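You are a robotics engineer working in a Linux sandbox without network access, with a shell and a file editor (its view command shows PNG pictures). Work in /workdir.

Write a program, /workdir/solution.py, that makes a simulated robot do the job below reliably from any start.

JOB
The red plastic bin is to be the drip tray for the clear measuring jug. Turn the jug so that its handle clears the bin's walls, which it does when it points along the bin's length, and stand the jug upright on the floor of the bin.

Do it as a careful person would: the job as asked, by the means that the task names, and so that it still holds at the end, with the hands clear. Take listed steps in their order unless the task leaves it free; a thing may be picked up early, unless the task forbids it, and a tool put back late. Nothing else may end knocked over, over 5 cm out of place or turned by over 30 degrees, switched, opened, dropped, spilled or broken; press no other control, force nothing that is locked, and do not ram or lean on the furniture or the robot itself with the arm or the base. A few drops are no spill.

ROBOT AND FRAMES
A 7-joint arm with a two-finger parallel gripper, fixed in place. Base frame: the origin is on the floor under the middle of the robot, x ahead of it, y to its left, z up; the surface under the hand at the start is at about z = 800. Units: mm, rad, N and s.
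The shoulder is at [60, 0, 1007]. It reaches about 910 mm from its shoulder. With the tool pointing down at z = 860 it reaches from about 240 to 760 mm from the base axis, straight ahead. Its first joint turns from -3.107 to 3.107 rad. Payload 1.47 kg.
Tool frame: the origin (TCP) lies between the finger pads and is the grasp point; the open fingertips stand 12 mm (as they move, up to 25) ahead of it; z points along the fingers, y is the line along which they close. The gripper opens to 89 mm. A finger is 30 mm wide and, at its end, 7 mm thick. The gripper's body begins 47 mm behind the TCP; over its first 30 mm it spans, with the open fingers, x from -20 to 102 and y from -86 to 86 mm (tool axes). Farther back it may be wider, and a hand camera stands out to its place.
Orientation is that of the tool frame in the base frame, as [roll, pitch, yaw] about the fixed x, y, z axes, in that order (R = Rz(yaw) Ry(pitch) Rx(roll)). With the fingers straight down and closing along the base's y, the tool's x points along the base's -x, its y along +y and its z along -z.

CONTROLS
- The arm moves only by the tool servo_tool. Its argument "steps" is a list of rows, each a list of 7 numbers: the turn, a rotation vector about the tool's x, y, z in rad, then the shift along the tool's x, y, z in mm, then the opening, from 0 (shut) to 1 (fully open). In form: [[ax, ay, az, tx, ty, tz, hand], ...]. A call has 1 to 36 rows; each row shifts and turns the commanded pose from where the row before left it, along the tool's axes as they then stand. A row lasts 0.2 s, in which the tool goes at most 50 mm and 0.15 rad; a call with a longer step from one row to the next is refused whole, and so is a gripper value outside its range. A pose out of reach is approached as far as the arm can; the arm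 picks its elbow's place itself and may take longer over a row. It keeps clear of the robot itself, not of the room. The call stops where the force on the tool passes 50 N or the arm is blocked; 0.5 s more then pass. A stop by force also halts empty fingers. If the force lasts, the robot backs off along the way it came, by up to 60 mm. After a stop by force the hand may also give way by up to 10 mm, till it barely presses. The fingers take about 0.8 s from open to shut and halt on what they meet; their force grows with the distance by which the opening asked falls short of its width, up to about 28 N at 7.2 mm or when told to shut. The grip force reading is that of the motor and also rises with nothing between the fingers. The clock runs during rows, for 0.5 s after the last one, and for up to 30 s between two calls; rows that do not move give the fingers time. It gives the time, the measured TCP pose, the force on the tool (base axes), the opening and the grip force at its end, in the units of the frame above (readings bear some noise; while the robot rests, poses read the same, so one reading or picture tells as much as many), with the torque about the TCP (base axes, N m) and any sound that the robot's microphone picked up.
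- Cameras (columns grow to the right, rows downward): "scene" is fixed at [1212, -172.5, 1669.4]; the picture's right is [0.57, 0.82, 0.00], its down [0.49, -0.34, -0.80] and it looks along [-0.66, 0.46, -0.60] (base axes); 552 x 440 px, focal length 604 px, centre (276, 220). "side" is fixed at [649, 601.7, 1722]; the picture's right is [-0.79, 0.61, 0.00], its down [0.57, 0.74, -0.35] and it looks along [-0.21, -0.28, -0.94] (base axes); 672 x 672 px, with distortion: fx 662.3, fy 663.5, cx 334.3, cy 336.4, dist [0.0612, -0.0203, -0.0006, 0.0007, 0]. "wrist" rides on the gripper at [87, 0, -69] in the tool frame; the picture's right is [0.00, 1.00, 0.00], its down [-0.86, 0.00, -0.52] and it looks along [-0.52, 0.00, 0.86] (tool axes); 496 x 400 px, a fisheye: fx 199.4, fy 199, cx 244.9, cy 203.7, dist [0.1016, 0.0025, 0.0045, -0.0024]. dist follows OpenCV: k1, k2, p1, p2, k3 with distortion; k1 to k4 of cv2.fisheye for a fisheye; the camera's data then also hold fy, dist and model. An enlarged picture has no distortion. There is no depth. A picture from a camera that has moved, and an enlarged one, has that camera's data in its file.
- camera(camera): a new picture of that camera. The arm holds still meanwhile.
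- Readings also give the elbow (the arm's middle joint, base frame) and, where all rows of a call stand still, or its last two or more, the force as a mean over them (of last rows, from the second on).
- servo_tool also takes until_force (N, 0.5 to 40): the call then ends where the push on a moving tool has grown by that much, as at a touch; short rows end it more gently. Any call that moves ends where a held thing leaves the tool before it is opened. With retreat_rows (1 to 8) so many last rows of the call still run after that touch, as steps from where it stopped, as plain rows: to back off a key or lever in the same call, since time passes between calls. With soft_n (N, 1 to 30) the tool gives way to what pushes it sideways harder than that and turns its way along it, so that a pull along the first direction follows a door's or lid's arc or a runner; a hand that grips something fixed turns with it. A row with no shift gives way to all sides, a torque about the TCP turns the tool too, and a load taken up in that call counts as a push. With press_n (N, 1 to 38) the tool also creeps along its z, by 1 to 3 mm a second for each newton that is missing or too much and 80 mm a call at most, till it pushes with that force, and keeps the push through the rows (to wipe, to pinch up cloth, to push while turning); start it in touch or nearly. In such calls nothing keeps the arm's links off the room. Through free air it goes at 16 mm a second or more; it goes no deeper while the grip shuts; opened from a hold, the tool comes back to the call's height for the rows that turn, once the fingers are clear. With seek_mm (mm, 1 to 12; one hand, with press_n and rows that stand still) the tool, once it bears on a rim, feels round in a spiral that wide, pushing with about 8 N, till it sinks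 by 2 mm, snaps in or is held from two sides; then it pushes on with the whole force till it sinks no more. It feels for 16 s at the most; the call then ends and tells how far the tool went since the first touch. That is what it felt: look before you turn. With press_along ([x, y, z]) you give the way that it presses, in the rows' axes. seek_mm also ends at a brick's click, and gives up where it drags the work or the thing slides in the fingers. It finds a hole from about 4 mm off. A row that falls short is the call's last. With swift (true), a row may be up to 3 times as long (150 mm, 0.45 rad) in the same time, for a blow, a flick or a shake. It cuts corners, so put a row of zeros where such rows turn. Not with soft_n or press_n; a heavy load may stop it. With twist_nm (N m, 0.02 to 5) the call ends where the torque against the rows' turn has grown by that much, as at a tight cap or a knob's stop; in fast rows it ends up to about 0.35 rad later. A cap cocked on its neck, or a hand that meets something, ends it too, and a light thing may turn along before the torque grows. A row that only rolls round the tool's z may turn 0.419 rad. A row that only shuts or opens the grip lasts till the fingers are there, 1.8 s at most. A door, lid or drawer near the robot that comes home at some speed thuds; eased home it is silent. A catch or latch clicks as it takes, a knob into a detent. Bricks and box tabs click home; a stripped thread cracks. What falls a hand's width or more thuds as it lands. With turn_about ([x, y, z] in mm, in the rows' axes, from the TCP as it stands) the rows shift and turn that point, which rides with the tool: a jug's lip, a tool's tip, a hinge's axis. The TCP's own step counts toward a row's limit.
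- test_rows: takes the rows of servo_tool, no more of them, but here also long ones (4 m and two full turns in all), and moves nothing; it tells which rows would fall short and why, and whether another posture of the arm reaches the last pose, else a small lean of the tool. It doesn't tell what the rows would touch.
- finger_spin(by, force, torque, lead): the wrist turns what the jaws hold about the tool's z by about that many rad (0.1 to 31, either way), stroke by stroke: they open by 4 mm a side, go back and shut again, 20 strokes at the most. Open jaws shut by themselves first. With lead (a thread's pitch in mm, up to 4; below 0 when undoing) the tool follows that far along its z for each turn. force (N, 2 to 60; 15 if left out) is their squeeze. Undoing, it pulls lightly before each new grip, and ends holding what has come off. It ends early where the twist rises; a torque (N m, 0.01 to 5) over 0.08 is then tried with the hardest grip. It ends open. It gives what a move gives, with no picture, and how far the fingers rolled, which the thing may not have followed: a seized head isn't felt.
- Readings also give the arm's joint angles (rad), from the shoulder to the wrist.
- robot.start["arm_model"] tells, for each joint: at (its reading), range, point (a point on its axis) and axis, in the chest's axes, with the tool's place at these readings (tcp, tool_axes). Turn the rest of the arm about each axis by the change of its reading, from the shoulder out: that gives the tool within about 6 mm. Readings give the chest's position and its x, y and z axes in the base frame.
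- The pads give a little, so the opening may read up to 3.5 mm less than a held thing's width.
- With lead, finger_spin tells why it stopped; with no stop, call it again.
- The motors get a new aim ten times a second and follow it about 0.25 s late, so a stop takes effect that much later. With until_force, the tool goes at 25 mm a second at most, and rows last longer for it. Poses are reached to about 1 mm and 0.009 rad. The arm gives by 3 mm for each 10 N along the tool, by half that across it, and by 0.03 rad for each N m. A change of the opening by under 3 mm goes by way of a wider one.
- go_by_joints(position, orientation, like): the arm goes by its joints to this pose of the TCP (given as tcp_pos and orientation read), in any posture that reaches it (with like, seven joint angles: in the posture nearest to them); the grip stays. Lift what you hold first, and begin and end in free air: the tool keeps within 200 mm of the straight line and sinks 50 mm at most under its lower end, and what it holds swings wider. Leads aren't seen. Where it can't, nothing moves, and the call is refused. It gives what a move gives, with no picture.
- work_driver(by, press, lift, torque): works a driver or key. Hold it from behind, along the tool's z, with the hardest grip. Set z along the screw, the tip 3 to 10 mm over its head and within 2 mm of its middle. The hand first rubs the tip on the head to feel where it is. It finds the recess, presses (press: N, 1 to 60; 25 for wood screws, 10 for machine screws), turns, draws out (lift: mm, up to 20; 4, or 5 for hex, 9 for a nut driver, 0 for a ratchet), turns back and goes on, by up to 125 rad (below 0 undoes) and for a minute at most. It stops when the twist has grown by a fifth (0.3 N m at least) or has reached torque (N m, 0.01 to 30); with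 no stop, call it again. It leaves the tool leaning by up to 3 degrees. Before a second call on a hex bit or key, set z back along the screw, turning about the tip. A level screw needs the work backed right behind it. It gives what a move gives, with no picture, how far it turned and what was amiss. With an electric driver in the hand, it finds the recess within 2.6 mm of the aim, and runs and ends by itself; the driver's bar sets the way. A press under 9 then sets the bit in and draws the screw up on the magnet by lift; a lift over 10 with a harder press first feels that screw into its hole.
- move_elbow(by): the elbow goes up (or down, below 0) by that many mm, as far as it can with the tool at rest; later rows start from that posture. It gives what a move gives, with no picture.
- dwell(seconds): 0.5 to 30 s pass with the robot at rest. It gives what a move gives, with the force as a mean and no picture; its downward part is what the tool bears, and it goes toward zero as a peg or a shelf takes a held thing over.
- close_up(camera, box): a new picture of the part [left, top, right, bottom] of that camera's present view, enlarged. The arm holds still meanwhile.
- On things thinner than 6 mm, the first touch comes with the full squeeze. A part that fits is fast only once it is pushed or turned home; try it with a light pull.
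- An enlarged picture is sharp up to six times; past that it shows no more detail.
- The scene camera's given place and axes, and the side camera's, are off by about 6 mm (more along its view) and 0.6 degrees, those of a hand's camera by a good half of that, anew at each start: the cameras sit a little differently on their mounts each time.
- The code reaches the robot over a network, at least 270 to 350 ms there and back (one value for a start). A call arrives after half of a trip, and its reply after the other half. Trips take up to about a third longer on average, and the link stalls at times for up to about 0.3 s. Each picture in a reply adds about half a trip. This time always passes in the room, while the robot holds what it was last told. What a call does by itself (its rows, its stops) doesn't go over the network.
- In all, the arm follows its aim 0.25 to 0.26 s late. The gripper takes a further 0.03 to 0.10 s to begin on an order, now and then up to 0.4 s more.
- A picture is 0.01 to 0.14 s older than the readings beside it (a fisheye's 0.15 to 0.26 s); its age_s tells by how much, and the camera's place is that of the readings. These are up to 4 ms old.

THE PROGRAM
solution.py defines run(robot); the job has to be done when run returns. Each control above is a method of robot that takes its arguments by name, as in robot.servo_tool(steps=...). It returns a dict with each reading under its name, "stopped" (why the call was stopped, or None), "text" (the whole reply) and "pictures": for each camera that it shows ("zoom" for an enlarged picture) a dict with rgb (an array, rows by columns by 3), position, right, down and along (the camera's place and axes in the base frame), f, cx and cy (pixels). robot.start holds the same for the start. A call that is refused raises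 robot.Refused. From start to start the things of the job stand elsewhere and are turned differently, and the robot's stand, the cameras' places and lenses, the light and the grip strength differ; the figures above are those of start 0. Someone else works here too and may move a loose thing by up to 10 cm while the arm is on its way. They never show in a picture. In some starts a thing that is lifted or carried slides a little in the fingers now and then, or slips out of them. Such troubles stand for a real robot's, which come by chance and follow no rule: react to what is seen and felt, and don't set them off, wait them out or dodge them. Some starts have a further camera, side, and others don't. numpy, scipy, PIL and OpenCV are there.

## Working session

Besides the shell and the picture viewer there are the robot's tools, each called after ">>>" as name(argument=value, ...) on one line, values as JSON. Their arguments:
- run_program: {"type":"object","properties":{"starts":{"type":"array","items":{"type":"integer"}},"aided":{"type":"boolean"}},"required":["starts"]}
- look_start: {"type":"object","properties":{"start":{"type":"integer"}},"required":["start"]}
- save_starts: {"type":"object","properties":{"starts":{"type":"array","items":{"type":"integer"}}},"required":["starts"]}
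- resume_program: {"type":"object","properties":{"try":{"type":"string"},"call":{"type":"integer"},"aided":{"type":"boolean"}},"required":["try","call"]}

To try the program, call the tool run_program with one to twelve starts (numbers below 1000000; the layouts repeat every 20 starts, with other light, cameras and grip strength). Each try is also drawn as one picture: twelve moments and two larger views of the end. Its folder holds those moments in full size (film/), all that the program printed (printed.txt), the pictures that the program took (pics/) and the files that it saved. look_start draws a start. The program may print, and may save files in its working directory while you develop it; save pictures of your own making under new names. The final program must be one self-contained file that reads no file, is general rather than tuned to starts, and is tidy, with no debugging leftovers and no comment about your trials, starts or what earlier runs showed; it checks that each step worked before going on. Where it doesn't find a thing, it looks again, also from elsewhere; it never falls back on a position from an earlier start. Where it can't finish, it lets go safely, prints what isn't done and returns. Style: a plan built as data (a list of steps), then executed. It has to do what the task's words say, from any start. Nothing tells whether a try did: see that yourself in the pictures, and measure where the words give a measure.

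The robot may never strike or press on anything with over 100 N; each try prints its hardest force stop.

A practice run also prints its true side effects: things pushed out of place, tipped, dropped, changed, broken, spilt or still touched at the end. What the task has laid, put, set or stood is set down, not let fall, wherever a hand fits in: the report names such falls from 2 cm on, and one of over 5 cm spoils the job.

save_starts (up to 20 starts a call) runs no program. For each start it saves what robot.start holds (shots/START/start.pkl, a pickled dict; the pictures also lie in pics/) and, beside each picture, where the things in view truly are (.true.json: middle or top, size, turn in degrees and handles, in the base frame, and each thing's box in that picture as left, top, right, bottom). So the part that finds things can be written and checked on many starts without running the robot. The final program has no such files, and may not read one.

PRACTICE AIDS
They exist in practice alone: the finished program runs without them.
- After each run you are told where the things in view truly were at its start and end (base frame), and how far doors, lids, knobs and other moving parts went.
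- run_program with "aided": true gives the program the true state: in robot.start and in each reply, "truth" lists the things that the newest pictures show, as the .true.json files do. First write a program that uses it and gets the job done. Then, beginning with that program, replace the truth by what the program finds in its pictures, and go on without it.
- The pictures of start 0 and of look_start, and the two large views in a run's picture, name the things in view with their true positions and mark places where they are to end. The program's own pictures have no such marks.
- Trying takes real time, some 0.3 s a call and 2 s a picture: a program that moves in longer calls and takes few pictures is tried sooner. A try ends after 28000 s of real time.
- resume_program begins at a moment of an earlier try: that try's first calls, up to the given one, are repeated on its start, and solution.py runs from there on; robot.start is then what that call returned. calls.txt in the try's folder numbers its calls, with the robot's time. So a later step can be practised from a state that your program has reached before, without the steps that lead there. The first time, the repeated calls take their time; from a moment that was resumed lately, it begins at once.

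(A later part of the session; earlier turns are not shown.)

```bash
cd /workdir && cat dev/p1_geometry.py dev/p2_vision.py dev/p3_room.py
```

```text
"""Stand the clear measuring jug in the red bin, its handle along the bin's length.

Both things are found by matching the outlines of their known shapes to the
pictures.  The jug is wider than the gripper, so it is pinched by its wall at
the rim.  Lengths are in mm, angles in rad, and poses are 4 x 4 matrices.
"""
import contextlib
import itertools
from collections import namedtuple

import cv2
import numpy as np
from numpy.linalg import inv, norm
from scipy import ndimage
from scipy.spatial.transform import Rotation, Slerp

BENCH = 800.0
WORK_AREA = ((250.0, 830.0), (-480.0, 780.0))

# The jug's frame: origin in the middle of its foot, z up its axis, x toward the handle.
JUG_HEIGHT, JUG_FOOT_RADIUS, JUG_TAPER, SPOUT_LENGTH = 145.0, 50.0, 0.062, 12.5
HANDLE_REACH, HANDLE_TOP, HANDLE_END, HANDLE_WIDTH, HANDLE_THICKNESS = 96.0, 133.0, 31.0, 21.0, 11.0

# The bin's frame: origin under its middle, x along its length.
BIN_LENGTH, BIN_WIDTH, BIN_HEIGHT, BIN_DRAFT, BIN_CORNER, BIN_FLOOR = 220.0, 150.0, 90.0, 6.0, 10.0, 3.5

UP = np.array([0.0, 0.0, 1.0])


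# ---------------------------------------------------------------- poses

def frame(shift=(0, 0, 0), turn=(0, 0, 0)):
    """Pose (or stack of poses) from a shift and a rotation vector."""
    shift, turn = np.broadcast_arrays(np.asarray(shift, float), np.asarray(turn, float))
    pose = np.zeros(shift.shape[:-1] + (4, 4))
    pose[..., :3, :3] = Rotation.from_rotvec(turn.copy()).as_matrix()
    pose[..., :3, 3] = shift
    pose[..., 3, 3] = 1
    return pose


def level(x, y, yaw, z=BENCH):
    """Upright pose (or stack of poses) at a place."""
    x, y, yaw, z = np.broadcast_arrays(x, y, yaw, z)
    return frame(np.stack([x, y, z], -1), yaw[..., None] * UP)


def raised(pose, height):
    return frame(np.multiply.outer(height, UP)) @ pose


def apply(pose, points):
    """Points moved by a pose, or a list of points moved by each of a stack of poses."""
    shift = pose[:3, 3] if pose.ndim == 2 else pose[..., None, :3, 3]
    return np.asarray(points, float) @ np.swapaxes(pose[..., :3, :3], -1, -2) + shift


def rotvec(pose):
    return Rotation.from_matrix(pose[..., :3, :3]).as_rotvec()


def heading(vector):
    return np.arctan2(vector[..., 1], vector[..., 0])


def tilt(pose):
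    return np.arccos(np.clip(pose[..., 2, 2], -1, 1))


def wrap(angle):
    return (angle + np.pi) % (2 * np.pi) - np.pi


def gap(a, b):
    """Distance and angle between two poses."""
    return norm(a[:3, 3] - b[:3, 3]), norm(rotvec(inv(a) @ b))


def grid(*axes):
    return [values.ravel() for values in np.meshgrid(*axes, indexing="ij")]


# ---------------------------------------------------------------- shapes

def tube_edges(rings, open_end):
    """Edges of a tube through rings of points: start, end, and a point of each adjoining face."""
    beside = np.roll(rings, -1, 1)
    first = np.broadcast_to(rings[0].mean(0), rings[:1].shape)
    last = rings[-2:-1] if open_end else np.broadcast_to(rings[-1].mean(0), rings[:1].shape)
    around = [rings, beside, np.concatenate([first, rings[:-1]]), np.concatenate([rings[1:], last])]
    along = [rings[:-1], rings[1:], beside[:-1], np.roll(rings, 1, 1)[:-1]]
    return np.concatenate([np.stack(edges, -2).reshape(-1, 4, 3) for edges in (around, along)])


class Shape:
    """A mesh, and the picture channel that rises inside its outline."""

    def __init__(self, channel, *parts):
        self.channel = channel
        edges = np.concatenate(parts)
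        self.middle = edges[:, :2].mean(1)
        self.step = edges[:, 1] - edges[:, 0]
        self.normals = [np.cross(self.step, edges[:, face] - edges[:, 0]) for face in (2, 3)]
        self.points = np.unique(edges[:, 0].round(2), axis=0)
        self.centre = (self.points.min(0) + self.points.max(0)) / 2

    def outline(self, eyes):
        """Edges on the outline from each eye: eye index, middle, and step with the inside on its right."""
        first, second = (eyes @ n.T > (n * self.middle).sum(1) for n in self.normals)
        eye, edge = np.nonzero(first == second)
        return eye, self.middle[edge], self.step[edge] * np.where(first[eye, edge], -1, 1)[:, None]


def wall_radius(height):
    return JUG_FOOT_RADIUS + JUG_TAPER * height


def cup_edges(spout, sides, storeys):
    height = np.r_[0, np.linspace(4, JUG_HEIGHT, storeys)][:, None]
    angle = np.linspace(-np.pi, np.pi, sides, endpoint=False)
    lip = np.clip((height - 100) / 45, 0, 1) ** 1.5 * np.exp(-((np.pi - abs(angle)) / 0.3) ** 2)
    radius = wall_radius(height) - 2.5 * (height == 0) + (height == JUG_HEIGHT) + spout * lip
    rings = np.stack(np.broadcast_arrays(radius * np.cos(angle), radius * np.sin(angle), height), -1)
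    return tube_edges(rings, open_end=True)


def handle_edges():
    bend = 16.0
    spine = [(x, HANDLE_TOP, 0.0) for x in np.linspace(59, HANDLE_REACH - bend, 5)]
    spine += [(HANDLE_REACH - bend + bend * np.sin(a), HANDLE_TOP - bend + bend * np.cos(a), a)
              for a in (np.pi / 6, np.pi / 3)]
    spine += [(HANDLE_REACH, z, np.pi / 2) for z in np.linspace(HANDLE_TOP - bend, HANDLE_END, 11)]
    angle = np.arange(8) * np.pi / 4 + np.pi / 8
    across, out = HANDLE_WIDTH * 0.54 * np.cos(angle), HANDLE_THICKNESS * 0.54 * np.sin(angle)
    rings = [np.c_[x + out * np.sin(a), across, z + out * np.cos(a)] for x, z, a in spine]
    return tube_edges(np.array(rings), open_end=False)


def bin_edges():
    rings = []
    for height in np.linspace(0, BIN_HEIGHT, 5):
        inset = BIN_CORNER + BIN_DRAFT * (1 - height / BIN_HEIGHT)
        corners = np.array([(1, 1), (-1, 1), (-1, -1), (1, -1)]) * [BIN_LENGTH / 2 - inset, BIN_WIDTH / 2 - inset]
        ring = []
        for i, corner in enumerate(corners):
            arc = [corner + BIN_CORNER * np.array([np.cos(a), np.sin(a)])
                   for a in np.pi / 2 * (i + np.array([0, 0.5, 1]))]
            ring += arc[:2] + list(np.linspace(arc[2], arc[2] + corners[(i + 1) % 4] - corner, 10, endpoint=False))
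        rings.append(np.c_[ring, np.full(len(ring), height)])
    return tube_edges(np.array(rings), open_end=False)


def pad_edges(side):
    """The end of a fully open finger, in the tool frame."""
    corners = np.array([(15, 45), (15, 52), (-15, 52), (-15, 45), (15, 45)]) * [1, side]
    ring = np.concatenate([np.linspace(a, b, 4, endpoint=False) for a, b in zip(corners, corners[1:])])
    return tube_edges(np.array([np.c_[ring, np.full(len(ring), z)] for z in np.linspace(12, -24, 10)]), False)


JUG = Shape("pale", cup_edges(SPOUT_LENGTH, 48, 11), handle_edges())
CUP = Shape("pale", cup_edges(0, 20, 6))
BIN = Shape("red", bin_edges())
PADS = Shape("dark", pad_edges(1), pad_edges(-1))


def hand_boxes(opening):
    """Boxes (two opposite corners, tool frame) that make up the hand at an opening in mm."""
    half, tip = opening / 2, 25 - 13 * (opening / 89) ** 2
    boxes = [((-22, -56, -47), (30, 56, -170)), ((-55, -35, -95), (40, 35, -300)), ((0, -25, -50), (105, 25, -100))]
    for side in (1, -1):
        boxes.append(((-15, side * half, tip), (15, side * (half + 9), tip - 38)))
        boxes.append(((-15, side * (half + 2), tip - 38), (15, side * (half + 24), tip - 55)))
        boxes.append(((-18, side * half, tip - 55), (18, side * max(half + 42, 60), -90)))
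    return boxes


def box_points(box, spacing):
    return np.stack(grid(*(np.linspace(a, b, int(abs(b - a) // spacing) + 2) for a, b in zip(*box))), -1)


# ---------------------------------------------------------------- seeing

Match = namedtuple("Match", "pose score")

CELL = 10.0
CELLS = np.stack(np.meshgrid(*(np.arange(*ends, CELL) for ends in WORK_AREA), BENCH, indexing="ij"), -1)[:, :, 0]


class View:
    """One picture, prepared for matching outlines."""

    DIRECTIONS = 24

    def __init__(self, picture, tool=None, opening=0.0):
        self.picture = picture
        self.eye = np.asarray(picture["position"], float)
        self.axes = np.array([picture["right"], picture["down"], picture["along"]], float)
        self.rgb = cv2.GaussianBlur(picture["rgb"].astype(np.float32), (0, 0), 1.0)
        self.height, self.width = self.rgb.shape[:2]
        self.clear = np.ones((self.height, self.width), np.uint8)
        if picture.get("model") == "fisheye":
            self.mask_corners()
        if tool is not None:
            self.mask_hand(tool, opening)
        self.maps = {}

    def mask_corners(self):
        """Leave out the black corners round a fisheye's image circle."""
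        dark, _ = ndimage.label(self.rgb.max(2) < 9)
        corners = dark[[0, 0, -1, -1], [0, -1, 0, -1]]
        self.clear[ndimage.binary_dilation(np.isin(dark, corners[corners > 0]), iterations=5)] = 0

    def mask_hand(self, tool, opening):
        for box in hand_boxes(opening)[3:]:
            self.clear[self.silhouette(apply(tool, box_points(box, 10)), 7)] = 0
        self.clear[int(self.project(apply(tool, (30, 0, -47)))[1]):] = 0

    def project(self, points):
        """Pixels (column, row) of points in the base frame."""
        x, y, z = np.moveaxis((points - self.eye) @ self.axes.T, -1, 0)
        picture, k = self.picture, self.picture.get("dist")
        if picture.get("model") == "fisheye":
            radius = np.hypot(x, y) + 1e-9
            angle = np.minimum(np.arctan2(radius, z), 1.6)
            scale = angle * np.polyval([*k[3::-1], 1], angle * angle) / radius
            a, b = x * scale, y * scale
        else:
            depth = np.maximum(z, 1)
            a, b = x / depth, y / depth
            if k is not None:
                r2 = np.minimum(a * a + b * b, 1.5)
                scale = np.polyval([k[4], k[1], k[0], 1], r2)
                a, b = (a * scale + 2 * k[2] * a * b + k[3] * (r2 + 2 * a * a),
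                        b * scale + 2 * k[3] * a * b + k[2] * (r2 + 2 * b * b))
        return np.stack([picture["cx"] + picture["f"] * a,
                         picture["cy"] + picture.get("fy", picture["f"]) * b], -1)

    def pixels(self, spots):
        """Row and column indices of projected spots, and whether the picture shows them."""
        column, row = np.moveaxis(np.floor(spots).astype(int), -1, 0)
        inside = (column >= 0) & (column < self.width) & (row >= 0) & (row < self.height)
        row, column = row * inside, column * inside
        return row, column, inside & (self.clear[row, column] > 0)

    def sample(self, mask, points):
        """Which points are shown on pixels of a mask."""
        row, column, shown = self.pixels(self.project(points))
        return mask[row, column] & shown

    def silhouette(self, points, margin):
        """Mask of the convex hull of points, grown by a margin in pixels."""
        mask = np.zeros_like(self.clear)
        hull = cv2.convexHull(self.project(points).astype(np.int32))
        cv2.fillConvexPoly(mask, hull, 1)
        return cv2.polylines(mask, [hull], True, 1, 2 * margin) > 0

    def channel(self, name):
        """Clear plastic makes what is behind it paler; the bin is redder than all round it."""
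        red, green, blue = np.moveaxis(np.log(self.rgb + 15), -1, 0)
        if name == "dark":
            return -np.maximum(np.maximum(red, green), blue)
        if name == "red":
            return np.clip(red - np.maximum(green, blue), 0.08, 0.6)
        return np.minimum(np.minimum(red, green), blue) - 0.8 * np.maximum(np.maximum(red, green), blue)

    def edges(self, name, slack):
        """For each direction, how well an edge within slack pixels rises that way, less the clutter there."""
        if (name, slack) not in self.maps:
            down, right = np.gradient(self.channel(name))
            size = np.hypot(down, right) + 1e-6
            peak = cv2.dilate(size, np.ones((3, 3), np.uint8))
            strength = (size * size / (peak * peak + 0.015 ** 2)) * self.clear
            disc = cv2.getStructuringElement(cv2.MORPH_ELLIPSE, (2 * slack + 1,) * 2)
            layers = []
            for angle in np.arange(self.DIRECTIONS, dtype=np.float32) * np.float32(2 * np.pi / self.DIRECTIONS):
                facing = np.maximum(right * np.cos(angle) + down * np.sin(angle), 0) / size
                layer = cv2.dilate(strength * cv2.pow(facing, 12), disc)
                layers.append(cv2.GaussianBlur(layer, (0, 0), 0.6 + slack / 3))
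            layers = np.array(layers)
            self.maps[name, slack] = (layers - cv2.blur(layers.mean(0), (15, 15))).astype(np.float16)
        return self.maps[name, slack]

    def score(self, shape, poses, slack=0):
        """For each pose, the share of the shape's outline that the picture's edges bear out."""
        batch = 4000
        if len(poses) > batch:
            return np.concatenate([self.score(shape, poses[i:i + batch], slack) for i in range(0, len(poses), batch)])
        turns, places = poses[:, :3, :3], poses[:, :3, 3]
        index, middle, step = shape.outline(np.einsum("nji,nj->ni", turns, self.eye - places))
        middle = np.einsum("nij,nj->ni", turns[index], middle) + places[index]
        step = np.einsum("nij,nj->ni", turns[index], step)
        spots = self.project(middle)
        along = self.project(middle + 0.1 * step) - spots
        sight = middle - self.eye
        length = np.sqrt(np.maximum((step * step).sum(1) - (step * sight).sum(1) ** 2 / (sight * sight).sum(1), 0))
        direction = np.rint(np.arctan2(along[:, 0], -along[:, 1]) * self.DIRECTIONS / (2 * np.pi)).astype(int)
        row, column, shown = self.pixels(spots)
        support = self.edges(shape.channel, slack)[direction % self.DIRECTIONS, row, column] * shown
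        total = np.bincount(index, length * np.where(shown, 1, 0.5), len(poses))
        return np.bincount(index, length * support, len(poses)) / total


SLIDE_AND_TURN = np.array([1, 1, 0, 0, 0, 1])


def refine(views, shape, pose, spread, slacks=(3, 1, 0), place=None):
    """Best match near a pose, by sampling ever closer round the best samples so far.

    spread holds the doubt in the six numbers that place turns into poses; by default these are
    shifts along and turns about the base's axes, through the shape's middle.
    """
    if place is None:
        middle = frame(apply(pose, shape.centre))

        def place(changes):
            return middle @ frame(changes[:, :3], changes[:, 3:]) @ inv(middle) @ pose

    random = np.random.default_rng(0)
    spread = np.asarray(spread, float)
    count = 35 * np.count_nonzero(spread)
    mean, sigma = np.zeros(6), spread
    for slack in slacks:
        for _ in range(3):
            changes = mean + sigma * random.standard_normal((count, 6))
            changes[0] = mean
            poses = place(changes)
            scores = sum(view.score(shape, poses, slack) for view in views)
            best = changes[np.argsort(-scores)[:count // 8]]
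            mean, sigma = best.mean(0), 0.3 * sigma + 0.9 * best.std(0)
    poses = place(mean[None])
    return Match(poses[0], np.mean([view.score(shape, poses, 1)[0] for view in views]))


def sweep(views, shape, stance, area, step, yaws, count):
    """The best few places and turns on the bench of a shape in a stance.

    Each view may shift its match by a cell or two, since no camera's place is exactly known.
    """
    xs, ys = (np.arange(low, high + step, step) for low, high in area)
    poses = level(*grid(xs, ys, yaws)) @ stance
    size = (len(xs), len(ys), len(yaws))
    scores = [view.score(shape, poses, 3).reshape(size) for view in views]
    loose = 1 if len(views) == 1 else 2 * round(12 / step) + 1
    total = np.mean([0.8 * ndimage.maximum_filter(s, (loose, loose, 1)) + 0.2 * s for s in scores], 0)
    peaks = np.flatnonzero(total == ndimage.maximum_filter(total, (9, 9, 7), mode=("nearest", "nearest", "wrap")))
    return [Match(poses[i], total.flat[i]) for i in peaks[np.argsort(-total.flat[peaks])[:count]]]


def around(point, reach):
    return [(value - reach, value + reach) for value in point[:2]]


def best_of(matches):
    return max(matches, key=lambda match: match.score)


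def resting(lean):
    """The cup leaning by an angle, its middle over the origin and its lowest point at height zero."""
    pose = frame(turn=(0, lean, 0)) @ frame(-CUP.centre)
    return raised(pose, -apply(pose, CUP.points)[:, 2].min())


UPRIGHT, LYING = 0.0, np.pi / 2 - JUG_TAPER
LEANING = np.radians([25, 45, 65, 110])


def guess_jug(views, area, lean, count):
    """Rough poses of the jug's round body."""
    step, yaws = (6, np.zeros(1)) if lean == UPRIGHT else (10, np.radians(np.arange(0, 360, 10)))
    return sweep(views, CUP, resting(lean), area, step, yaws, count)


def fit_jug(views, guess):
    """From a rough pose of the body: settle the body, find the handle round it, then settle the whole.

    The handle of a fallen jug seldom points up, and cannot lie under the bench.
    """
    upright = tilt(guess) < 1e-3
    doubt = SLIDE_AND_TURN * [5, 5, 0, 0, 0, 0.06] if upright else np.array([5, 5, 5, 0.1, 0.1, 0.06])
    body = refine(views, CUP, guess, doubt, slacks=(3, 1)).pose
    turned = body @ frame(turn=np.radians(np.arange(0, 360, 4))[:, None] * UP)
    sunk = apply(body, CUP.points)[:, 2].min() - apply(turned, JUG.points)[..., 2].min(-1)
    unlikely = 0.02 * np.maximum(turned[:, 2, 0], 0) + 0.01 * np.maximum(sunk - 4, 0)
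    pose = turned[np.argmax(np.mean([view.score(JUG, turned, 3) for view in views], 0) - unlikely)]
    return refine(views, JUG, pose, doubt * [0.5, 0.5, 0.5, 0.5, 0.5, 1])


def search_jug(views, area, leans):
    guesses = sorted((guess for lean in leans for guess in guess_jug(views, area, lean, 2)), key=lambda g: -g.score)
    return best_of(fit_jug(views, guess.pose) for guess in guesses[:4])


def fit_bin(view, last=None):
    """The bin's pose, sought round the reddest stretch of the bench and where it was last seen."""
    red = view.sample(view.channel("red") > 0.3, CELLS + BIN_HEIGHT / 2 * UP)
    spot = CELLS.reshape(-1, 3)[np.argmax(ndimage.gaussian_filter(red.astype(float), 50 / CELL, mode="constant"))]
    yaws = np.radians(np.arange(0, 180, 6))
    guesses = [guess.pose for guess in sweep([view], BIN, np.eye(4), around(spot, 72), 12, yaws, 2)]
    if last is not None:
        guesses.append(last)
    return best_of(refine([view], BIN, guess, SLIDE_AND_TURN * [8, 8, 0, 0, 0, 0.06]) for guess in guesses)


def fit_held_jug(view, tool, grasp):
    """The jug can slide down between the pads, turn about its own axis and swing about the pinch."""
    def place(changes):
        swing = frame(turn=changes[:, 3:] * [1, 1, 0])
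        return tool @ swing @ inv(grasp) @ frame(changes[:, :3], changes[:, 3:] * UP)

    return refine([view], JUG, None, [1, 1, 6, 0.015, 0.04, 0.05], (6, 3, 1, 0), place)


def mount_error(picture, tool):
    """How far (tool axes) the hand camera sits from its given place, judged by the open fingers it shows."""
    local = {key: tool[:3, :3].T @ picture[key] for key in ("right", "down", "along")}
    view = View({**picture, **local, "position": apply(inv(tool), picture["position"])})
    match = refine([view], PADS, np.eye(4), [4, 4, 4, 0, 0, 0], (6, 3, 1, 0))
    return -match.pose[:3, 3] if match.score > 0.3 else np.zeros(3)


# ---------------------------------------------------------------- what else stands on the bench

def bare_bench(view, jug):
    """Mask of the pixels with the colour that most of the bench has; behind the jug it may be paler."""
    tint = np.log(view.rgb + 10)
    tint -= tint.mean(2, keepdims=True)
    row, column, shown = view.pixels(view.project(CELLS))
    samples = tint[row[shown], column[shown]][::8]
    alike = norm(samples[:, None] - samples, axis=2) < 0.25 * norm(samples, axis=1)
    usual = samples[np.argmax(alike.sum(0))]
    depth = tint @ usual / (usual @ usual)
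    same_hue = norm(tint - depth[..., None] * usual, axis=2) < 0.25 * norm(usual)
    least = np.where(view.silhouette(apply(jug, JUG.points), 3), 0.15, 0.55)
    return ndimage.binary_erosion(ndimage.binary_closing(same_hue & (depth > least), iterations=2))


def under(places, values):
    """The values of the cells under places."""
    cells = np.rint((places[..., :2] - CELLS[0, 0, :2]) / CELL).astype(int)
    row, column = np.moveaxis(np.clip(cells, 0, np.array(values.shape) - 1), -1, 0)
    return values[row, column]


class Room:
    """How high things can at most stand on each cell: a line of sight that ends on bare bench is free."""

    TALLEST = 200.0

    def __init__(self):
        self.bounds = np.full(CELLS.shape[:2], self.TALLEST)
        self.heights = self.bounds.copy()
        self.space = np.zeros_like(self.bounds)

    def carve(self, view, jug):
        bare = bare_bench(view, jug)
        for height in np.arange(0, self.TALLEST, 10):
            self.bounds[view.sample(bare, CELLS + height * UP) & (self.bounds > height)] = height

    def add_bin(self, bin_pose):
        """Set the heights, with the bin as it is known to be, and each cell's distance from any thing or edge."""
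        outside = (abs(apply(inv(bin_pose), CELLS)[..., :2]) - [BIN_LENGTH / 2, BIN_WIDTH / 2]).max(-1)
        bench = np.zeros(self.bounds.shape, np.uint8)
        bare = np.argwhere(ndimage.binary_opening(self.bounds == 0, np.ones((5, 5))))
        if len(bare):
            cv2.fillConvexPoly(bench, cv2.convexHull(bare[:, ::-1].astype(np.int32)), 1)
        before_bench = (np.cumsum(bench, 0) <= 2) & bench.any(0)
        self.heights = np.select([outside < -12, outside < 6, before_bench, outside < 40],
                                 [BIN_FLOOR, BIN_HEIGHT, 0, np.minimum(self.bounds, BIN_HEIGHT)], self.bounds)
        self.space = CELL * ndimage.distance_transform_edt((bench > 0) & (self.heights == 0))

    def clearance(self, poses, points, heights=None):
        """For each pose, the least height of the points over what may stand under them."""
        places = apply(poses, points)
        return (places[..., 2] - BENCH - under(places, self.heights if heights is None else heights)).min(-1)

    def hurdles(self, jugs, margin):
        """How far to raise the jug along a way, in ramps, so that it passes by a margin over what stands near."""
        nearby = ndimage.maximum_filter(np.minimum(self.heights, BIN_HEIGHT), 7)
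        needed = np.maximum(margin - self.clearance(jugs, JUG.points[::3], nearby), 0)
        strides = norm(np.diff(apply(jugs, JUG.points[::30]), axis=0), axis=-1).max(1)
        way = np.r_[0, np.cumsum(strides)]
        return (needed - 2 * abs(way[:, None] - way)).max(1)

    def free_spots(self, near, count):
        """Roomy places on the bench, well apart, the ones near a point first."""
        merit = np.minimum(self.space, 130) - 0.08 * norm(CELLS[..., :2] - near[:2], axis=-1)
        spots = []
        for _ in range(count):
            best = np.unravel_index(np.argmax(merit), merit.shape)
            if not spots or self.space[best] > 70:
                spots.append(CELLS[best])
            merit[norm(CELLS - CELLS[best], axis=-1) < 70] = -np.inf
        return np.array(spots)
```

```bash
cd /workdir && cat dev/p4_arm.py dev/p5_planner.py
```

```text
# ---------------------------------------------------------------- the arm

Pace = namedtuple("Pace", "shift turn guard")
FREE, LADEN = Pace(35, 0.11, None), Pace(25, 0.10, None)
WARY, FEELING = Pace(5, 0.03, 4), Pace(2.5, 0.02, 3)

TRAVEL_HEIGHT = BENCH + 215
VIEW_HEIGHT = BENCH + 350
MOST_ROWS = 36
SHARES = np.linspace(0, 1, 37)[:, None]
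SHUT = 1.5
HAND = np.concatenate([box_points(box, 22) for box in hand_boxes(36)])


def twist(tool):
    """Heading that the tool's x would have with the fingers swung straight down."""
    return np.arctan2(tool[..., 1, 0] + tool[..., 0, 1], tool[..., 0, 0] - tool[..., 1, 1])


def over(tool):
    """A tool pose, raised till the whole hand is above all that stands on the bench."""
    return raised(tool, max(TRAVEL_HEIGHT - apply(tool, HAND)[:, 2].min(), 0))


class Arm:
    """The robot's arm, gripper and cameras, with the latest readings."""

    def __init__(self, robot):
        self.robot, self.reading, self.opening = robot, robot.start, 1.0
        model = robot.start["arm_model"]
        joints, last_axis = np.array(model["point"]), np.array(model["axis"][6])
        hand = model["tcp"] - joints[5]
        self.shoulder = joints[1] + robot.start["chest position"]
        self.span = norm(joints[3] - joints[1]) + norm(joints[5] - joints[3])
        self.hand_length = hand @ last_axis
        self.wrist_offset = norm(hand - self.hand_length * last_axis)
        pictures = robot.start["pictures"]
        self.cameras = [name for name in ("wrist", "scene", "side") if name in pictures]
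        self.camera_place = apply(inv(self.pose), pictures["wrist"]["position"])
        self.camera_error = mount_error(pictures["wrist"], self.pose)

    @property
    def pose(self):
        return frame(self.reading["tcp_pos"], Rotation.from_euler("xyz", self.reading["orientation"]).as_rotvec())

    @property
    def width(self):
        return self.reading["gripper_width"]

    @property
    def roll(self):
        return self.reading["joint angles"][6]

    def wrist(self, tool):
        return tool[..., :3, 3] - self.hand_length * tool[..., :3, 2] - self.shoulder

    def posture(self, tool):
        """The reach that is left to spare at a pose, and roughly what the last joint reads there."""
        wrist = self.wrist(tool)
        x, y, z = np.einsum("...i,...ij->j...", wrist, tool[..., :3, :3])
        return self.span - np.hypot(np.hypot(x, y) - self.wrist_offset, z), wrap(heading(wrist) - twist(tool))

    def route(self, start, end, pivot=(0, 0, 0), roll=None):
        """Poses along a way on which the pivot goes straight and the last joint keeps clear of its stops."""
        roll = self.posture(start)[1] if roll is None else roll
        wanted = wrap(heading(self.wrist(end)) - heading(self.wrist(start))) - (self.posture(end)[1] - roll)
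        spin = (wanted + wrap(twist(end) - twist(start) - wanted)) * UP
        swing = rotvec(frame(turn=-spin) @ end @ inv(start))
        poses = frame(turn=SHARES * spin) @ frame(turn=SHARES * swing) @ start
        line = (1 - SHARES) * apply(start, pivot) + SHARES * apply(end, pivot)
        poses[:, :3, 3] = line - poses[:, :3, :3] @ pivot
        return poses

    def rows(self, poses):
        steps = inv(poses[:-1]) @ poses[1:]
        return np.c_[rotvec(steps), steps[:, :3, 3], np.full(len(steps), self.opening)]

    def follow(self, poses, pace):
        """Go through poses at an even pace, easing in and out; tells whether the tool got there."""
        poses = np.array([self.pose, *poses])
        steps = self.rows(poses)
        spans = np.maximum(norm(steps[:, :3], axis=1) / pace.turn, norm(steps[:, 3:6], axis=1) / pace.shift)
        times = np.r_[0, np.cumsum(spans + 1e-6)]
        ticks = np.cumsum(np.r_[0, 0.5, np.ones(int(times[-1])), 0.5])
        ticks = ticks / ticks[-1] * times[-1]
        places = np.transpose([np.interp(ticks, times, values) for values in poses[:, :3, 3].T])
        rows = self.rows(frame(places, Slerp(times, Rotation.from_rotvec(rotvec(poses)))(ticks).as_rotvec()))
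        guard = {"until_force": pace.guard} if pace.guard else {}
        for part in np.array_split(rows, -(-len(rows) // MOST_ROWS)):
            self.reading = self.robot.servo_tool(steps=part.tolist(), **guard)
            if self.reading["stopped"]:
                return False
        distance, angle = gap(self.pose, poses[-1])
        return distance < 6 and angle < 0.06

    def move(self, end, pace, pivot=(0, 0, 0)):
        return self.follow(self.route(self.pose, end, pivot, self.roll), pace)

    def can_follow(self, poses):
        return "every row is in reach" in self.robot.test_rows(steps=self.rows(poses).tolist())["text"]

    def grip(self, opening):
        self.opening = opening
        self.reading = self.robot.servo_tool(steps=[[0, 0, 0, 0, 0, 0, opening]] * 2)

    def rise(self):
        if gap(self.pose, over(self.pose))[0] > 10:
            self.move(over(self.pose), LADEN)

    def keep_elbow_up(self):
        if self.reading["elbow"][2] < self.shoulder[2] + 70:
            self.reading = self.robot.move_elbow(by=100)

    def untwist(self):
        """Take up a plain posture at the same pose if the upper arm has wound far round."""
        angles = self.reading["joint angles"]
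        if abs(angles[2]) > 1.9:
            plain = [heading(self.wrist(self.pose)), 0, 0, angles[3], 0, angles[5], self.posture(self.pose)[1]]
            with contextlib.suppress(self.robot.Refused):
                self.reading = self.robot.go_by_joints(position=self.reading["tcp_pos"], like=np.array(plain).tolist(),
                                                       orientation=self.reading["orientation"])

    def view(self, camera="wrist"):
        picture = self.robot.camera(camera=camera)["pictures"][camera]
        if camera != "wrist":
            return View(picture)
        position = picture["position"] + self.pose[:3, :3] @ self.camera_error
        return View({**picture, "position": position}, self.pose, self.width)

    def look_down_at(self, spot, aside=0.0):
        """Take the hand camera over a spot, or to one side of it, and give its view."""
        offset = spot[:2] - self.shoulder[:2]
        distance = np.clip(norm(offset), 330, 620)
        bearing = heading(offset) + aside / distance
        camera = level(*self.shoulder[:2], bearing, VIEW_HEIGHT) @ frame((distance, 0, 0), (np.pi, 0, 0))
        self.rise()
        self.move(camera @ frame(turn=(0, 0.2, 0)) @ frame(-self.camera_place), FREE)
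        self.untwist()
        return self.view()


# ---------------------------------------------------------------- choosing a move

# pose and ready: the tool in the jug's frame, at the pinch and before it; widest: the most that the pinch may read.
Grasp = namedtuple("Grasp", "pose ready opening widest cost")
# margin: how far the jug travels over what is under it; drag: how far its foot is drawn along while it is tipped up.
Move = namedtuple("Move", "kind margin drag grasp end", defaults=[0, None, None])
INTO_BIN, STAND_UP, SLIDE, LIFT_OUT = "into the bin", "up onto its foot", "along the bench", "out to a free spot"

CARRY_MARGIN, DROOPING_MARGIN = 30.0, 80.0
OVER_BIN = BIN_HEIGHT + CARRY_MARGIN
NEARLY_UPRIGHT = 0.2


def rim_pinch(angle, side, pitch):
    """One finger inside the wall and one outside, at an angle from the handle, the hand leaning along the rim."""
    depth = min(32, 53 * np.cos(pitch) - 22 * abs(np.sin(pitch)) - 8)
    wall = frame(turn=angle * UP) @ frame((wall_radius(JUG_HEIGHT - depth) - 1.3, 0, JUG_HEIGHT - depth))
    pads = wall @ frame(turn=(0, np.pi + JUG_TAPER, 0)) @ frame(turn=side * np.pi / 2 * UP)
    pose = pads @ frame(turn=(0, pitch, 0)) @ frame((0, 0, -6))
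    cost = abs(abs(angle) - 1.4) / 0.7 + abs(pitch - 0.17) / 0.4 + (32 - depth) / 6
    return Grasp(pose, raised(pose, depth + 42), 0.55, 15, cost)


def handle_pinch(face, side, pitch, back):
    """The fingertips on the handle's bar, from one face of the jug, the hand leaning toward the mouth."""
    bar = frame((HANDLE_REACH, 0, 72), (face * (np.pi / 2 + pitch), 0, 0))
    pose = bar @ frame(turn=side * np.pi / 2 * UP) @ frame((0, 0, -back))
    return Grasp(pose, pose @ frame((0, 0, -60)), 0.32, 24, 8 + 2 * pitch)


def hand_clears_jug(grasp):
    points = apply(inv(grasp.pose), JUG.points)[:, None]
    corners = np.array(hand_boxes(0)[:3])
    return not ((points > corners.min(1) - 2) & (points < corners.max(1) + 2)).all(2).any()


RIM_PINCHES = list(filter(hand_clears_jug, itertools.starmap(rim_pinch, itertools.product(
    np.radians([-130, -110, -90, -70, -50, 50, 70, 90, 110, 130]), (1, -1),
    np.radians([-52, -42, -30, -15, 0, 10, 20, 30, 42, 52])))))
LIFTING_PINCHES, SLIDING_PINCHES = (
    [handle_pinch(*choice, back) for choice in itertools.product((1, -1), (1, -1), (0.0, 0.2))] for back in (15, 23))


def places_in_bin(bin_pose):
    """The jug in the middle of the bin's floor, its handle toward either end."""
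    return bin_pose @ level(0, 0, [0, np.pi], BIN_FLOOR) @ frame((-18, 0, 0))


def aloft(jug, height):
    """A pose of the jug, raised till all of it is at least a height over the bench."""
    return raised(jug, max(BENCH + height - apply(jug, JUG.points)[:, 2].min(), 0))


def tipping(jug, drag):
    """A fallen jug's poses as it is tipped nearly upright on the edge of its foot, which bears its weight."""
    axis = np.cross(jug[:3, 2], UP) / np.sin(tilt(jug))
    edge = frame(jug[:3, 3] + JUG_FOOT_RADIUS * np.cross(jug[:3, 2], axis))
    shift, turn = drag * np.cross(UP, axis) + 5 * UP, (tilt(jug) - NEARLY_UPRIGHT) * axis
    return edge @ frame(SHARES * shift, SHARES * turn) @ inv(edge) @ jug


def stands_in_bin(jug, bin_pose):
    inside = inv(bin_pose) @ jug
    points = apply(inside, JUG.points)
    walls = np.array([BIN_LENGTH, BIN_WIDTH]) / 2 - BIN_DRAFT
    return (tilt(jug) < 0.1 and abs(np.sin(heading(inside[:3, 0]))) < 0.25
            and (abs(points[points[:, 2] < BIN_HEIGHT, :2]) < walls).all())


class Planner:
    """Picks the grasp and the place that the arm finds easiest."""

    HOPELESS = 100

    def __init__(self, arm, room):
        self.arm, self.room, self.tried = arm, room, []

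    def strain(self, tools):
        """Cost of tool poses for a stretched or folded arm, for a wound-up wrist and for a hand held flat."""
        spare, roll = self.arm.posture(tools)
        reach, lean = self.arm.span - spare, np.pi - tilt(tools)
        excesses = [(0.1, 50 - spare), (1, 15 - spare), (0.1, 300 - reach), (0.5, 200 - reach),
                    (2, abs(roll) - 1.5), (50, abs(roll) - 2.4), (4, lean - 0.9), (50, lean - 1.6)]
        return sum(weight * np.maximum(excess, 0) for weight, excess in excesses)

    def effort(self, jug, grasps):
        """Cost of each grasp on the jug at a pose (or at each of a stack), by strain and by lack of room."""
        jug = jug[..., None, :, :]
        tools, ready = jug @ [grasp.pose for grasp in grasps], jug @ [grasp.ready for grasp in grasps]
        strain = np.maximum.reduce([self.strain(poses) for poses in (tools, ready, raised(tools, OVER_BIN))])
        clearance = np.minimum(self.room.clearance(tools, HAND), self.room.clearance(ready, HAND))
        sunk = BENCH - apply(tools, HAND)[..., 2].min(-1)
        beside = jug[..., :3, 3] + 3 * (tools[..., :3, 3] - jug[..., :3, 3])
        cramp = np.maximum(1 - under(beside, self.room.space) / 60, 0) * (tilt(jug) < NEARLY_UPRIGHT)
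        return strain + np.clip((5 - clearance) / 2, 0, 35) + 5 * np.maximum(sunk - 3, 0) + 1.5 * cramp

    def crowding(self, jugs):
        return np.clip(-3 - self.room.clearance(jugs, JUG.points[::5]), 0, 20)

    def pick_costs(self, jug, grasps):
        costs = self.effort(jug, grasps) + [grasp.cost for grasp in grasps]
        for tool in self.tried:
            gaps = [gap(jug @ grasp.pose, tool) for grasp in grasps]
            costs += [8 * (distance < 25 and angle < 0.5) for distance, angle in gaps]
        return costs

    def options(self, move, start, grasps, grasp_costs, ends, end_costs):
        """A move with each of the cheapest grasps and its best place to go to, and what that costs."""
        best = np.argsort(grasp_costs)[:12]
        grasps, poses = [grasps[i] for i in best], [grasps[i].pose for i in best]
        winding = abs(self.arm.posture(ends[:, None] @ poses)[1] - self.arm.posture(start @ poses)[1])
        totals = grasp_costs[best] + self.effort(ends, grasps) + np.reshape(end_costs, (-1, 1)) + 0.3 * winding
        return [(totals[j, i], move._replace(grasp=grasps[i], end=ends[j])) for i, j in enumerate(totals.argmin(0))]

    def carrying(self, start, end, hold, margin, roll=None):
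        """The jug's poses on its way to a place; with a full margin it also rises over what stands near."""
        tools = self.arm.route(start @ inv(hold), aloft(end, margin) @ inv(hold), apply(hold, CUP.centre), roll)
        jugs = tools @ hold
        return raised(jugs, self.room.hurdles(jugs, margin)) if margin >= CARRY_MARGIN else jugs

    def stand_ups(self, jug, places):
        """Moves by the rim that stand a fallen jug up: on the spot if there is room, else at a free place."""
        options, pick_costs = [], self.pick_costs(jug, RIM_PINCHES)
        for drag in (0, 45, 90):
            tipped = tipping(jug, drag)[-1]
            spot = level(*tipped[:2, 3], heading(tipped[:3, 0]))
            costs = pick_costs + self.effort(tipped, RIM_PINCHES) + self.crowding(tipped) + drag / 30
            if tipped[2, 3] < BENCH + 25 and self.crowding(spot) == 0:
                move, ends, end_costs = Move(STAND_UP, 8, drag), spot[None], 0
            else:
                move, ends, end_costs = Move(STAND_UP, CARRY_MARGIN, drag), places, self.crowding(places) + 5
            options += self.options(move, tipped, RIM_PINCHES, costs, ends, end_costs)
        return options

    def shifts(self, jug, places):
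        """Moves by the handle that leave a fallen jug lying where it is easier to stand up."""
        ends = places @ resting(LYING) @ frame(turn=heading(jug[2, :2] * [-1, 1]) * UP)
        later = np.array([self.pick_costs(end, RIM_PINCHES[::3]).min() + self.crowding(tipping(end, 0)[[0, -1]]).sum()
                          for end in ends])
        costs = self.pick_costs(jug, LIFTING_PINCHES)
        options = self.options(Move(LIFT_OUT, DROOPING_MARGIN), jug, LIFTING_PINCHES, costs, ends, later + 6)
        if abs(tilt(jug) - LYING) < 0.08 and apply(jug, CUP.points)[:, 2].min() < BENCH + 8:
            costs = self.pick_costs(jug, SLIDING_PINCHES)
            hold = inv(SLIDING_PINCHES[np.argmin(costs)].pose)
            bumps = [self.crowding(self.carrying(jug, end, hold, 0)[::4]).sum() / 5 for end in ends]
            options += self.options(Move(SLIDE, 4), jug, SLIDING_PINCHES, costs, ends, later + bumps)
        return options

    def rehearse(self, jug, move):
        """Whether the arm can make the whole move."""
        grasp = move.grasp
        approach = self.arm.route(self.arm.pose, over(jug @ grasp.ready), roll=self.arm.roll)[::4]
        pick = tipping(jug, move.drag)[::6] if move.kind == STAND_UP else [jug]
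        carry = self.carrying(aloft(pick[-1], move.margin), move.end, inv(grasp.pose), move.margin)[::3]
        holding = np.array([*pick, *carry, move.end]) @ grasp.pose
        return self.arm.can_follow(np.array([*approach, jug @ grasp.ready, *holding, move.end @ grasp.ready]))

    def choose(self, jug, bin_pose):
        """The easiest move that the arm can make, or None."""
        self.room.add_bin(bin_pose)
        if tilt(jug) < NEARLY_UPRIGHT:
            costs = self.pick_costs(jug, RIM_PINCHES)
            options = self.options(Move(INTO_BIN, CARRY_MARGIN), jug, RIM_PINCHES, costs, places_in_bin(bin_pose), 0)
        else:
            yaws = np.radians(np.arange(0, 360, 30))
            places = np.concatenate([level(x, y, yaws) for x, y, _ in self.room.free_spots(jug[:3, 3], 5)])
            options = self.stand_ups(jug, places) + self.shifts(jug, places)
        for cost, move in sorted(options, key=lambda option: option[0]):
            if cost < self.HOPELESS and self.rehearse(jug, move):
                self.tried.append(jug @ move.grasp.pose)
                return move
        return None
```

```bash
cd /workdir && cat dev/p6_job.py dev/wrapper.py dev/drop.py
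```

```text
# ---------------------------------------------------------------- the steps

class Setback(Exception):
    """A step has not worked."""


class Job:
    """What is known of the jug and the bin, and the steps that act on them."""

    LOOKOUTS = [np.array(spot) for spot in ((520.0, 130.0), (480.0, -230.0), (440.0, 480.0))]
    JUG_SURE, JUG_SEEN, JUG_THERE, BIN_SEEN = 0.42, 0.27, 0.2, 0.42

    def __init__(self, robot):
        self.arm, self.room = Arm(robot), Room()
        self.planner = Planner(self.arm, self.room)
        self.jug = self.bin = None      # their poses as last seen or set down
        self.doubted = None             # a pose of the jug that a look from close by did not bear out
        self.grasp = None               # set while the fingers are at the jug
        self.hold = None                # the held jug's pose in the tool frame
        self.pinched = None             # the opening that the pinch first read
        self.goal = None                # where the held jug is to go

    def check_hold(self):
        if self.hold is not None and self.arm.width < SHUT:
            self.jug = self.grasp = self.hold = None
            raise Setback("the jug has slipped out")

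    def check(self, arrived):
        """The last move must have arrived, and with the jug still held if it was."""
        self.check_hold()
        if not arrived:
            raise Setback(self.arm.reading["stopped"] or "the arm fell short")

    def bring(self, jug, pace):
        """Move the held jug to a pose."""
        return self.arm.move(jug @ inv(self.hold), pace, apply(self.hold, CUP.centre))

    def likely_spots(self):
        """Where the jug was last, then what views from here and from elsewhere suggest, with those views."""
        if self.jug is not None:
            yield apply(self.jug, CUP.centre), []
        for lookout in [None] + self.LOOKOUTS:
            wrist = self.arm.view() if lookout is None else self.arm.look_down_at(lookout)
            views = [wrist] + [self.arm.view(camera) for camera in self.arm.cameras[1:]]
            guesses = guess_jug(views, WORK_AREA, UPRIGHT, 1)
            if guesses[0].score < 0.3:
                guesses += guess_jug(views, WORK_AREA, LYING, 1)
            yield apply(best_of(guesses).pose, CUP.centre), views

    def find_jug(self):
        for spot, far_views in self.likely_spots():
            views = [self.arm.look_down_at(spot)]
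            match = search_jug(views, around(spot, 150), [UPRIGHT])
            if match.score < self.JUG_SURE:
                views += [self.arm.look_down_at(spot, aside) for aside in (-130, 130)]
                match = search_jug(views, around(spot, 150), [UPRIGHT, LYING])
            if match.score < self.JUG_SURE:
                match = best_of([match, search_jug(views, around(spot, 150), LEANING)])
            if match.score > self.JUG_SEEN:
                self.jug = match.pose
                for view in views + far_views:
                    self.room.carve(view, self.jug)
                return
        raise Setback("the jug is not to be seen")

    def spot_bin(self, view):
        """Take the bin's pose from a view; tells whether the view shows it."""
        match = fit_bin(view, self.bin)
        if match.score > self.BIN_SEEN:
            self.bin = match.pose
        return match.score > self.BIN_SEEN

    def find_bin(self):
        views = itertools.chain(map(self.arm.view, self.arm.cameras), map(self.arm.look_down_at, self.LOOKOUTS))
        if not any(map(self.spot_bin, views)):
            raise Setback("the bin is not to be seen")

    def see_jug_again(self, tolerance):
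        """The jug's pose as seen from close by; a pose that a new look from above has confirmed is trusted."""
        match = refine([self.arm.view()], JUG, self.jug, SLIDE_AND_TURN * [3, 3, 0, 0, 0, 0.03])
        if match.score > self.JUG_THERE and gap(match.pose, self.jug)[0] < tolerance:
            return match.pose
        if self.doubted is not None and gap(self.doubted, self.jug)[0] < 6:
            return self.jug
        self.doubted = self.jug
        raise Setback("the jug is not seen where it was")

    def approach(self, grasp):
        self.arm.opening = grasp.opening
        self.check(self.arm.move(over(self.jug @ grasp.ready), FREE))
        self.arm.keep_elbow_up()
        self.check(self.arm.move(self.jug @ grasp.ready, WARY))
        self.jug = self.see_jug_again(10)

    def reach_in(self, grasp):
        self.check(self.arm.move(self.jug @ grasp.ready, WARY))
        self.grasp = grasp
        self.arm.move(self.jug @ grasp.pose, WARY)
        self.check(gap(self.arm.pose, self.jug @ grasp.pose)[0] < 7)
        self.see_jug_again(8)

    def pinch(self):
        self.arm.grip(0)
        if not SHUT < self.arm.width < self.grasp.widest:
            raise Setback("the fingers have not closed on the jug")
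        self.hold, self.pinched = inv(self.grasp.pose), self.arm.width

    def tip_up(self, drag):
        self.check(self.arm.follow(tipping(self.arm.pose @ self.hold, drag) @ inv(self.hold), WARY))

    def follow_slip(self, view=None):
        """Take account of a jug that has slid or swung in the fingers."""
        view, expected = view or self.arm.view(), self.arm.pose @ self.hold
        match = fit_held_jug(view, self.arm.pose, inv(self.hold))
        if match.score > max(view.score(JUG, expected[None], 1)[0] + 0.08, self.JUG_THERE):
            self.hold = inv(self.arm.pose) @ match.pose
        elif match.score < self.JUG_THERE and abs(self.arm.width - self.pinched) > 1:
            raise Setback("the jug has shifted far in the fingers")

    def lift(self, margin):
        self.check(self.bring(aloft(self.arm.pose @ self.hold, margin), LADEN))

    def carry(self, goal, margin):
        self.goal = goal
        jugs = self.planner.carrying(self.arm.pose @ self.hold, goal, self.hold, margin, self.arm.roll)
        self.check(self.arm.follow(jugs @ inv(self.hold), LADEN if margin >= CARRY_MARGIN else WARY))

    def line_up(self):
        """Look at the bin past the jug, and correct until the jug hangs right over its place."""
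        for _ in range(5):
            view = self.arm.view()
            self.follow_slip(view)
            seen = self.spot_bin(view)
            if not seen and not any(map(self.spot_bin, map(self.arm.view, self.arm.cameras[1:]))):
                raise Setback("the bin is not to be seen")
            places = places_in_bin(self.bin)
            costs = self.planner.strain(raised(places @ inv(self.hold), OVER_BIN))
            self.goal = places[np.argmin(costs + [2 * gap(place, self.goal)[1] for place in places])]
            distance, angle = gap(aloft(self.goal, OVER_BIN), self.arm.pose @ self.hold)
            self.check(self.bring(aloft(self.goal, OVER_BIN), LADEN))
            if seen and distance < 12 and angle < 0.12:
                return
        raise Setback("the jug does not come to hang over the bin")

    def lower(self):
        self.check(self.bring(raised(self.goal, 30), WARY))

    def touch_down(self):
        """Go down till something takes the jug's weight; a touch that comes early has to come again."""
        for _ in range(3):
            self.bring(raised(self.goal, -15), FEELING)
            self.check_hold()
            if not self.arm.reading["stopped"]:
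                raise Setback("nothing takes the jug's weight")
            if (self.arm.pose @ self.hold)[2, 3] < self.goal[2, 3] + 8:
                return

    def let_go(self):
        if self.hold is not None:
            self.jug, self.hold = self.arm.pose @ self.hold, None
        grasp, self.grasp = self.grasp, None
        if self.arm.opening == 0 and self.arm.width > SHUT:
            self.arm.grip(min(grasp.opening, 0.4))
        self.check(self.arm.move(self.arm.pose @ inv(grasp.pose) @ grasp.ready, WARY))
        self.arm.rise()


# ---------------------------------------------------------------- the plan

Step = namedtuple("Step", "what action arguments", defaults=[()])

MOST_MOVES = 15

SURVEY = [
    Step("find the jug", Job.find_jug),
    Step("find the bin", Job.find_bin),
]
ENTER_BIN = [
    Step("line the jug up with the bin", Job.line_up),
    Step("lower the jug into the bin", Job.lower),
]
SET_DOWN = [
    Step("set the jug down", Job.touch_down),
]
LET_GO = [
    Step("let go and take the hand away", Job.let_go),
]


def pick_up(grasp):
    return [
        Step("bring the hand to the jug", Job.approach, [grasp]),
        Step("put the fingers in place", Job.reach_in, [grasp]),
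        Step("pinch the jug", Job.pinch),
    ]


def take_to(place, margin, *checks):
    return [
        Step("lift the jug", Job.lift, [margin]),
        *checks,
        Step("carry and turn the jug", Job.carry, [place, margin]),
    ]


def build_plan(move):
    """The steps of one move of the jug: into the bin or, after a fall, toward standing again."""
    by_handle = take_to(move.end, move.margin)
    by_rim = take_to(move.end, move.margin, Step("see how the jug hangs", Job.follow_slip))
    middle = {
        INTO_BIN: by_rim + ENTER_BIN + SET_DOWN,
        STAND_UP: [Step("tip the jug up on its foot", Job.tip_up, [move.drag])] + by_rim + SET_DOWN,
        LIFT_OUT: by_handle + SET_DOWN,
        SLIDE: by_handle,
    }
    return pick_up(move.grasp) + middle[move.kind] + LET_GO


def execute(job, plan):
    """Do the steps in their order; tells whether all of them worked."""
    for step in plan:
        try:
            step.action(job, *step.arguments)
        except (Setback, job.arm.robot.Refused) as trouble:
            print(f"Could not {step.what}: {trouble}.")
            return False
    return True


def make_safe(job, move):
    """After a setback, set a held jug down on the bench and take the hand away."""
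    if job.hold is not None and move.kind != SLIDE:
        place, margin = (job.jug, DROOPING_MARGIN) if move.kind == INTO_BIN else (move.end, move.margin)
        execute(job, take_to(place, margin) + SET_DOWN)
    if job.hold is not None:
        job.arm.move(raised(job.arm.pose, BENCH - job.arm.pose[2, 3]), FEELING)
    if job.grasp is not None:
        execute(job, LET_GO)
    job.arm.rise()


def run(robot):
    job = Job(robot)
    for moves_left in range(MOST_MOVES, -1, -1):
        if not execute(job, SURVEY):
            break
        if stands_in_bin(job.jug, job.bin):
            print("Done: the jug stands in the bin, its handle along the bin's length.")
            return
        move = job.planner.choose(job.jug, job.bin) if moves_left else None
        if move is None:
            print("No way is left to move the jug.")
            break
        print(f"Moving the jug {move.kind}.")
        if not execute(job, build_plan(move)):
            make_safe(job, move)
    print("Not done: the jug was not seen standing in the bin with its handle along the bin's length.")


# ================================================================ DEV ONLY
import pickle, time, sys, os
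class Log:
    def __init__(s,r): s.r=r; s.start=r.start; s.Refused=r.Refused; s.L=[]; s.tag=''
    def __getattr__(s,n):
        def f(**k):
            o=getattr(s.r,n)(**k); s.L.append((n,s.tag,k,o)); return o
        return f
_LOG=None
_print=print
def print(*a):
    if str(a[0]).startswith('  '): _print(*a,file=_F,flush=True)
    else: _print(*a); _print(*a,file=_F,flush=True)
_F=open('debug.txt','w')
def _p(P): return f"{P[:3,3].round(0).tolist()} yaw {np.degrees(heading(P[:3,0])):.0f} tilt {np.degrees(tilt(P)):.0f}"
def _spy(name,show):
    f=globals()[name]
    def g(*a,**k):
        t=time.process_time(); o=f(*a,**k); print(f"  [{len(_LOG.L)}] {name} {show(a,o)} ({time.process_time()-t:.0f}s)"); return o
    globals()[name]=g
_spy('search_jug',lambda a,o:f"{len(a[0])}v {o.score:.2f} {_p(o.pose)}")
_spy('fit_bin',lambda a,o:f"{o.score:.2f} {_p(o.pose)}")
_spy('fit_held_jug',lambda a,o:f"{o.score:.2f} nominal {a[0].score(JUG,(a[1]@inv(a[2]))[None],1)[0]:.2f} gap {np.round(gap(o.pose,a[1]@inv(a[2])),2)}")
_refine=refine
def refine(*a,**k):
    o=_refine(*a,**k)
    if sys._getframe(1).f_code.co_name=='see_jug_again': print(f"  [{len(_LOG.L)}] again {o.score:.2f} gap {np.round(gap(o.pose,a[2]),2)}")
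    return o
_execute=execute
def execute(job,plan):
    for step in plan:
        _LOG.tag=step.action.__name__
        if not _execute(job,[step]): return False
    return True
_rehearse=Planner.rehearse
def _reh(self,jug,move):
    o=_rehearse(self,jug,move); g=move.grasp
    i=[k for k,x in enumerate(RIM_PINCHES+LIFTING_PINCHES+SLIDING_PINCHES) if x is g][0]
    print(f"  [{len(_LOG.L)}] move h{move.margin:.0f} d{move.drag} grasp {i} cost {g.cost:.1f} effort {self.effort(jug,[g])[0]:.1f}+{self.effort(move.end,[g])[0]:.1f} lean {180-np.degrees(tilt(jug@g.pose)):.0f}>{180-np.degrees(tilt(move.end@g.pose)):.0f} end {_p(move.end)} ok {o} {'' if o else _LOG.L[-1][3]['text'][:60]}")
    return o
Planner.rehearse=_reh
_run=run
def run(robot):
    global _LOG
    r=_LOG=Log(robot)
    try:
        if 'scene' not in robot.start['pictures'] or 'PRELUDE' in globals():
            if 'PRELUDE' in globals(): PRELUDE(r)
            st=dict(r.servo_tool(steps=[[0,0,0,0,0,0,1]]*2)); st['arm_model']=robot.start.get('arm_model',ARM_MODEL); st['pictures']={}
            for c in ('wrist','scene','side'):
                try: st['pictures'][c]=r.camera(camera=c)['pictures'][c]
                except robot.Refused: pass
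            r.start=st
        _run(r)
    finally: pickle.dump((robot.start,r.L),open('log.pkl','wb'))
ARM_MODEL={'at': [1.09519, -0.60877, -0.44768, 2.1314, -0.25063, 1.57115, -2.42164], 'range': [[-3.05433, 3.05433], [-2.02458, 2.05949], [-3.05433, 3.05433], [-0.05236, 3.15905], [-3.05433, 3.05433], [-1.65806, 3.10669], [-3.05433, 3.05433]], 'point': [[60.0, 0.0, 0.0], [60.0, 0.0, 0.0], [-16.7, -149.0, 240.3], [21.3, -124.9, 267.4], [291.4, 86.5, 342.7], [291.4, 86.5, 342.7], [348.6, 136.5, 245.7]], 'axis': [[0.0, 0.0, 1.0], [-0.889, 0.4578, 0.0], [-0.2618, -0.5085, 0.8203], [-0.6388, 0.7284, 0.2476], [0.7519, 0.6593, 0.0005], [-0.6593, 0.7519, -0.0005], [0.0004, -0.0003, -1.0]], 'slides': [False, False, False, False, False, False, False], 'tcp': [348.7, 136.5, 95.9], 'tool_axes': [[-1.0, 0.0002, -0.0004], [0.0002, 1.0, -0.0003], [0.0004, -0.0003, -1.0]]}
_carry=Job.carry; _done=[]
def carry(self,goal,height):
    if _done: return _carry(self,goal,height)
    self.goal=goal; _done.append(1); arm=self.arm
    rng=np.random.default_rng(int(arm.robot.start['pictures']['wrist']['rgb'].sum()))
    share=rng.uniform(0.6,1); a=rng.uniform(0,6.28); lean=rng.uniform(0.55,0.85)
    J=arm.route(arm.pose,aloft(goal,height)@inv(self.hold),[share],apply(self.hold,CUP.centre))[0]@self.hold
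    c=frame(apply(J,CUP.centre)); J=c@frame(turn=lean*np.array([np.cos(a),np.sin(a),0]))@inv(c)@J
    self.bring(raised(J,-10),LADEN)
    if arm.width>SHUT: arm.grip(0.5); arm.move(arm.pose@frame((0,0,-60)),LADEN); arm.rise(); arm.grip(0)
    print('  DROP',round(share,2),round(lean,2))
    self.check(True)
carry.__name__='carry'; Job.carry=carry
```

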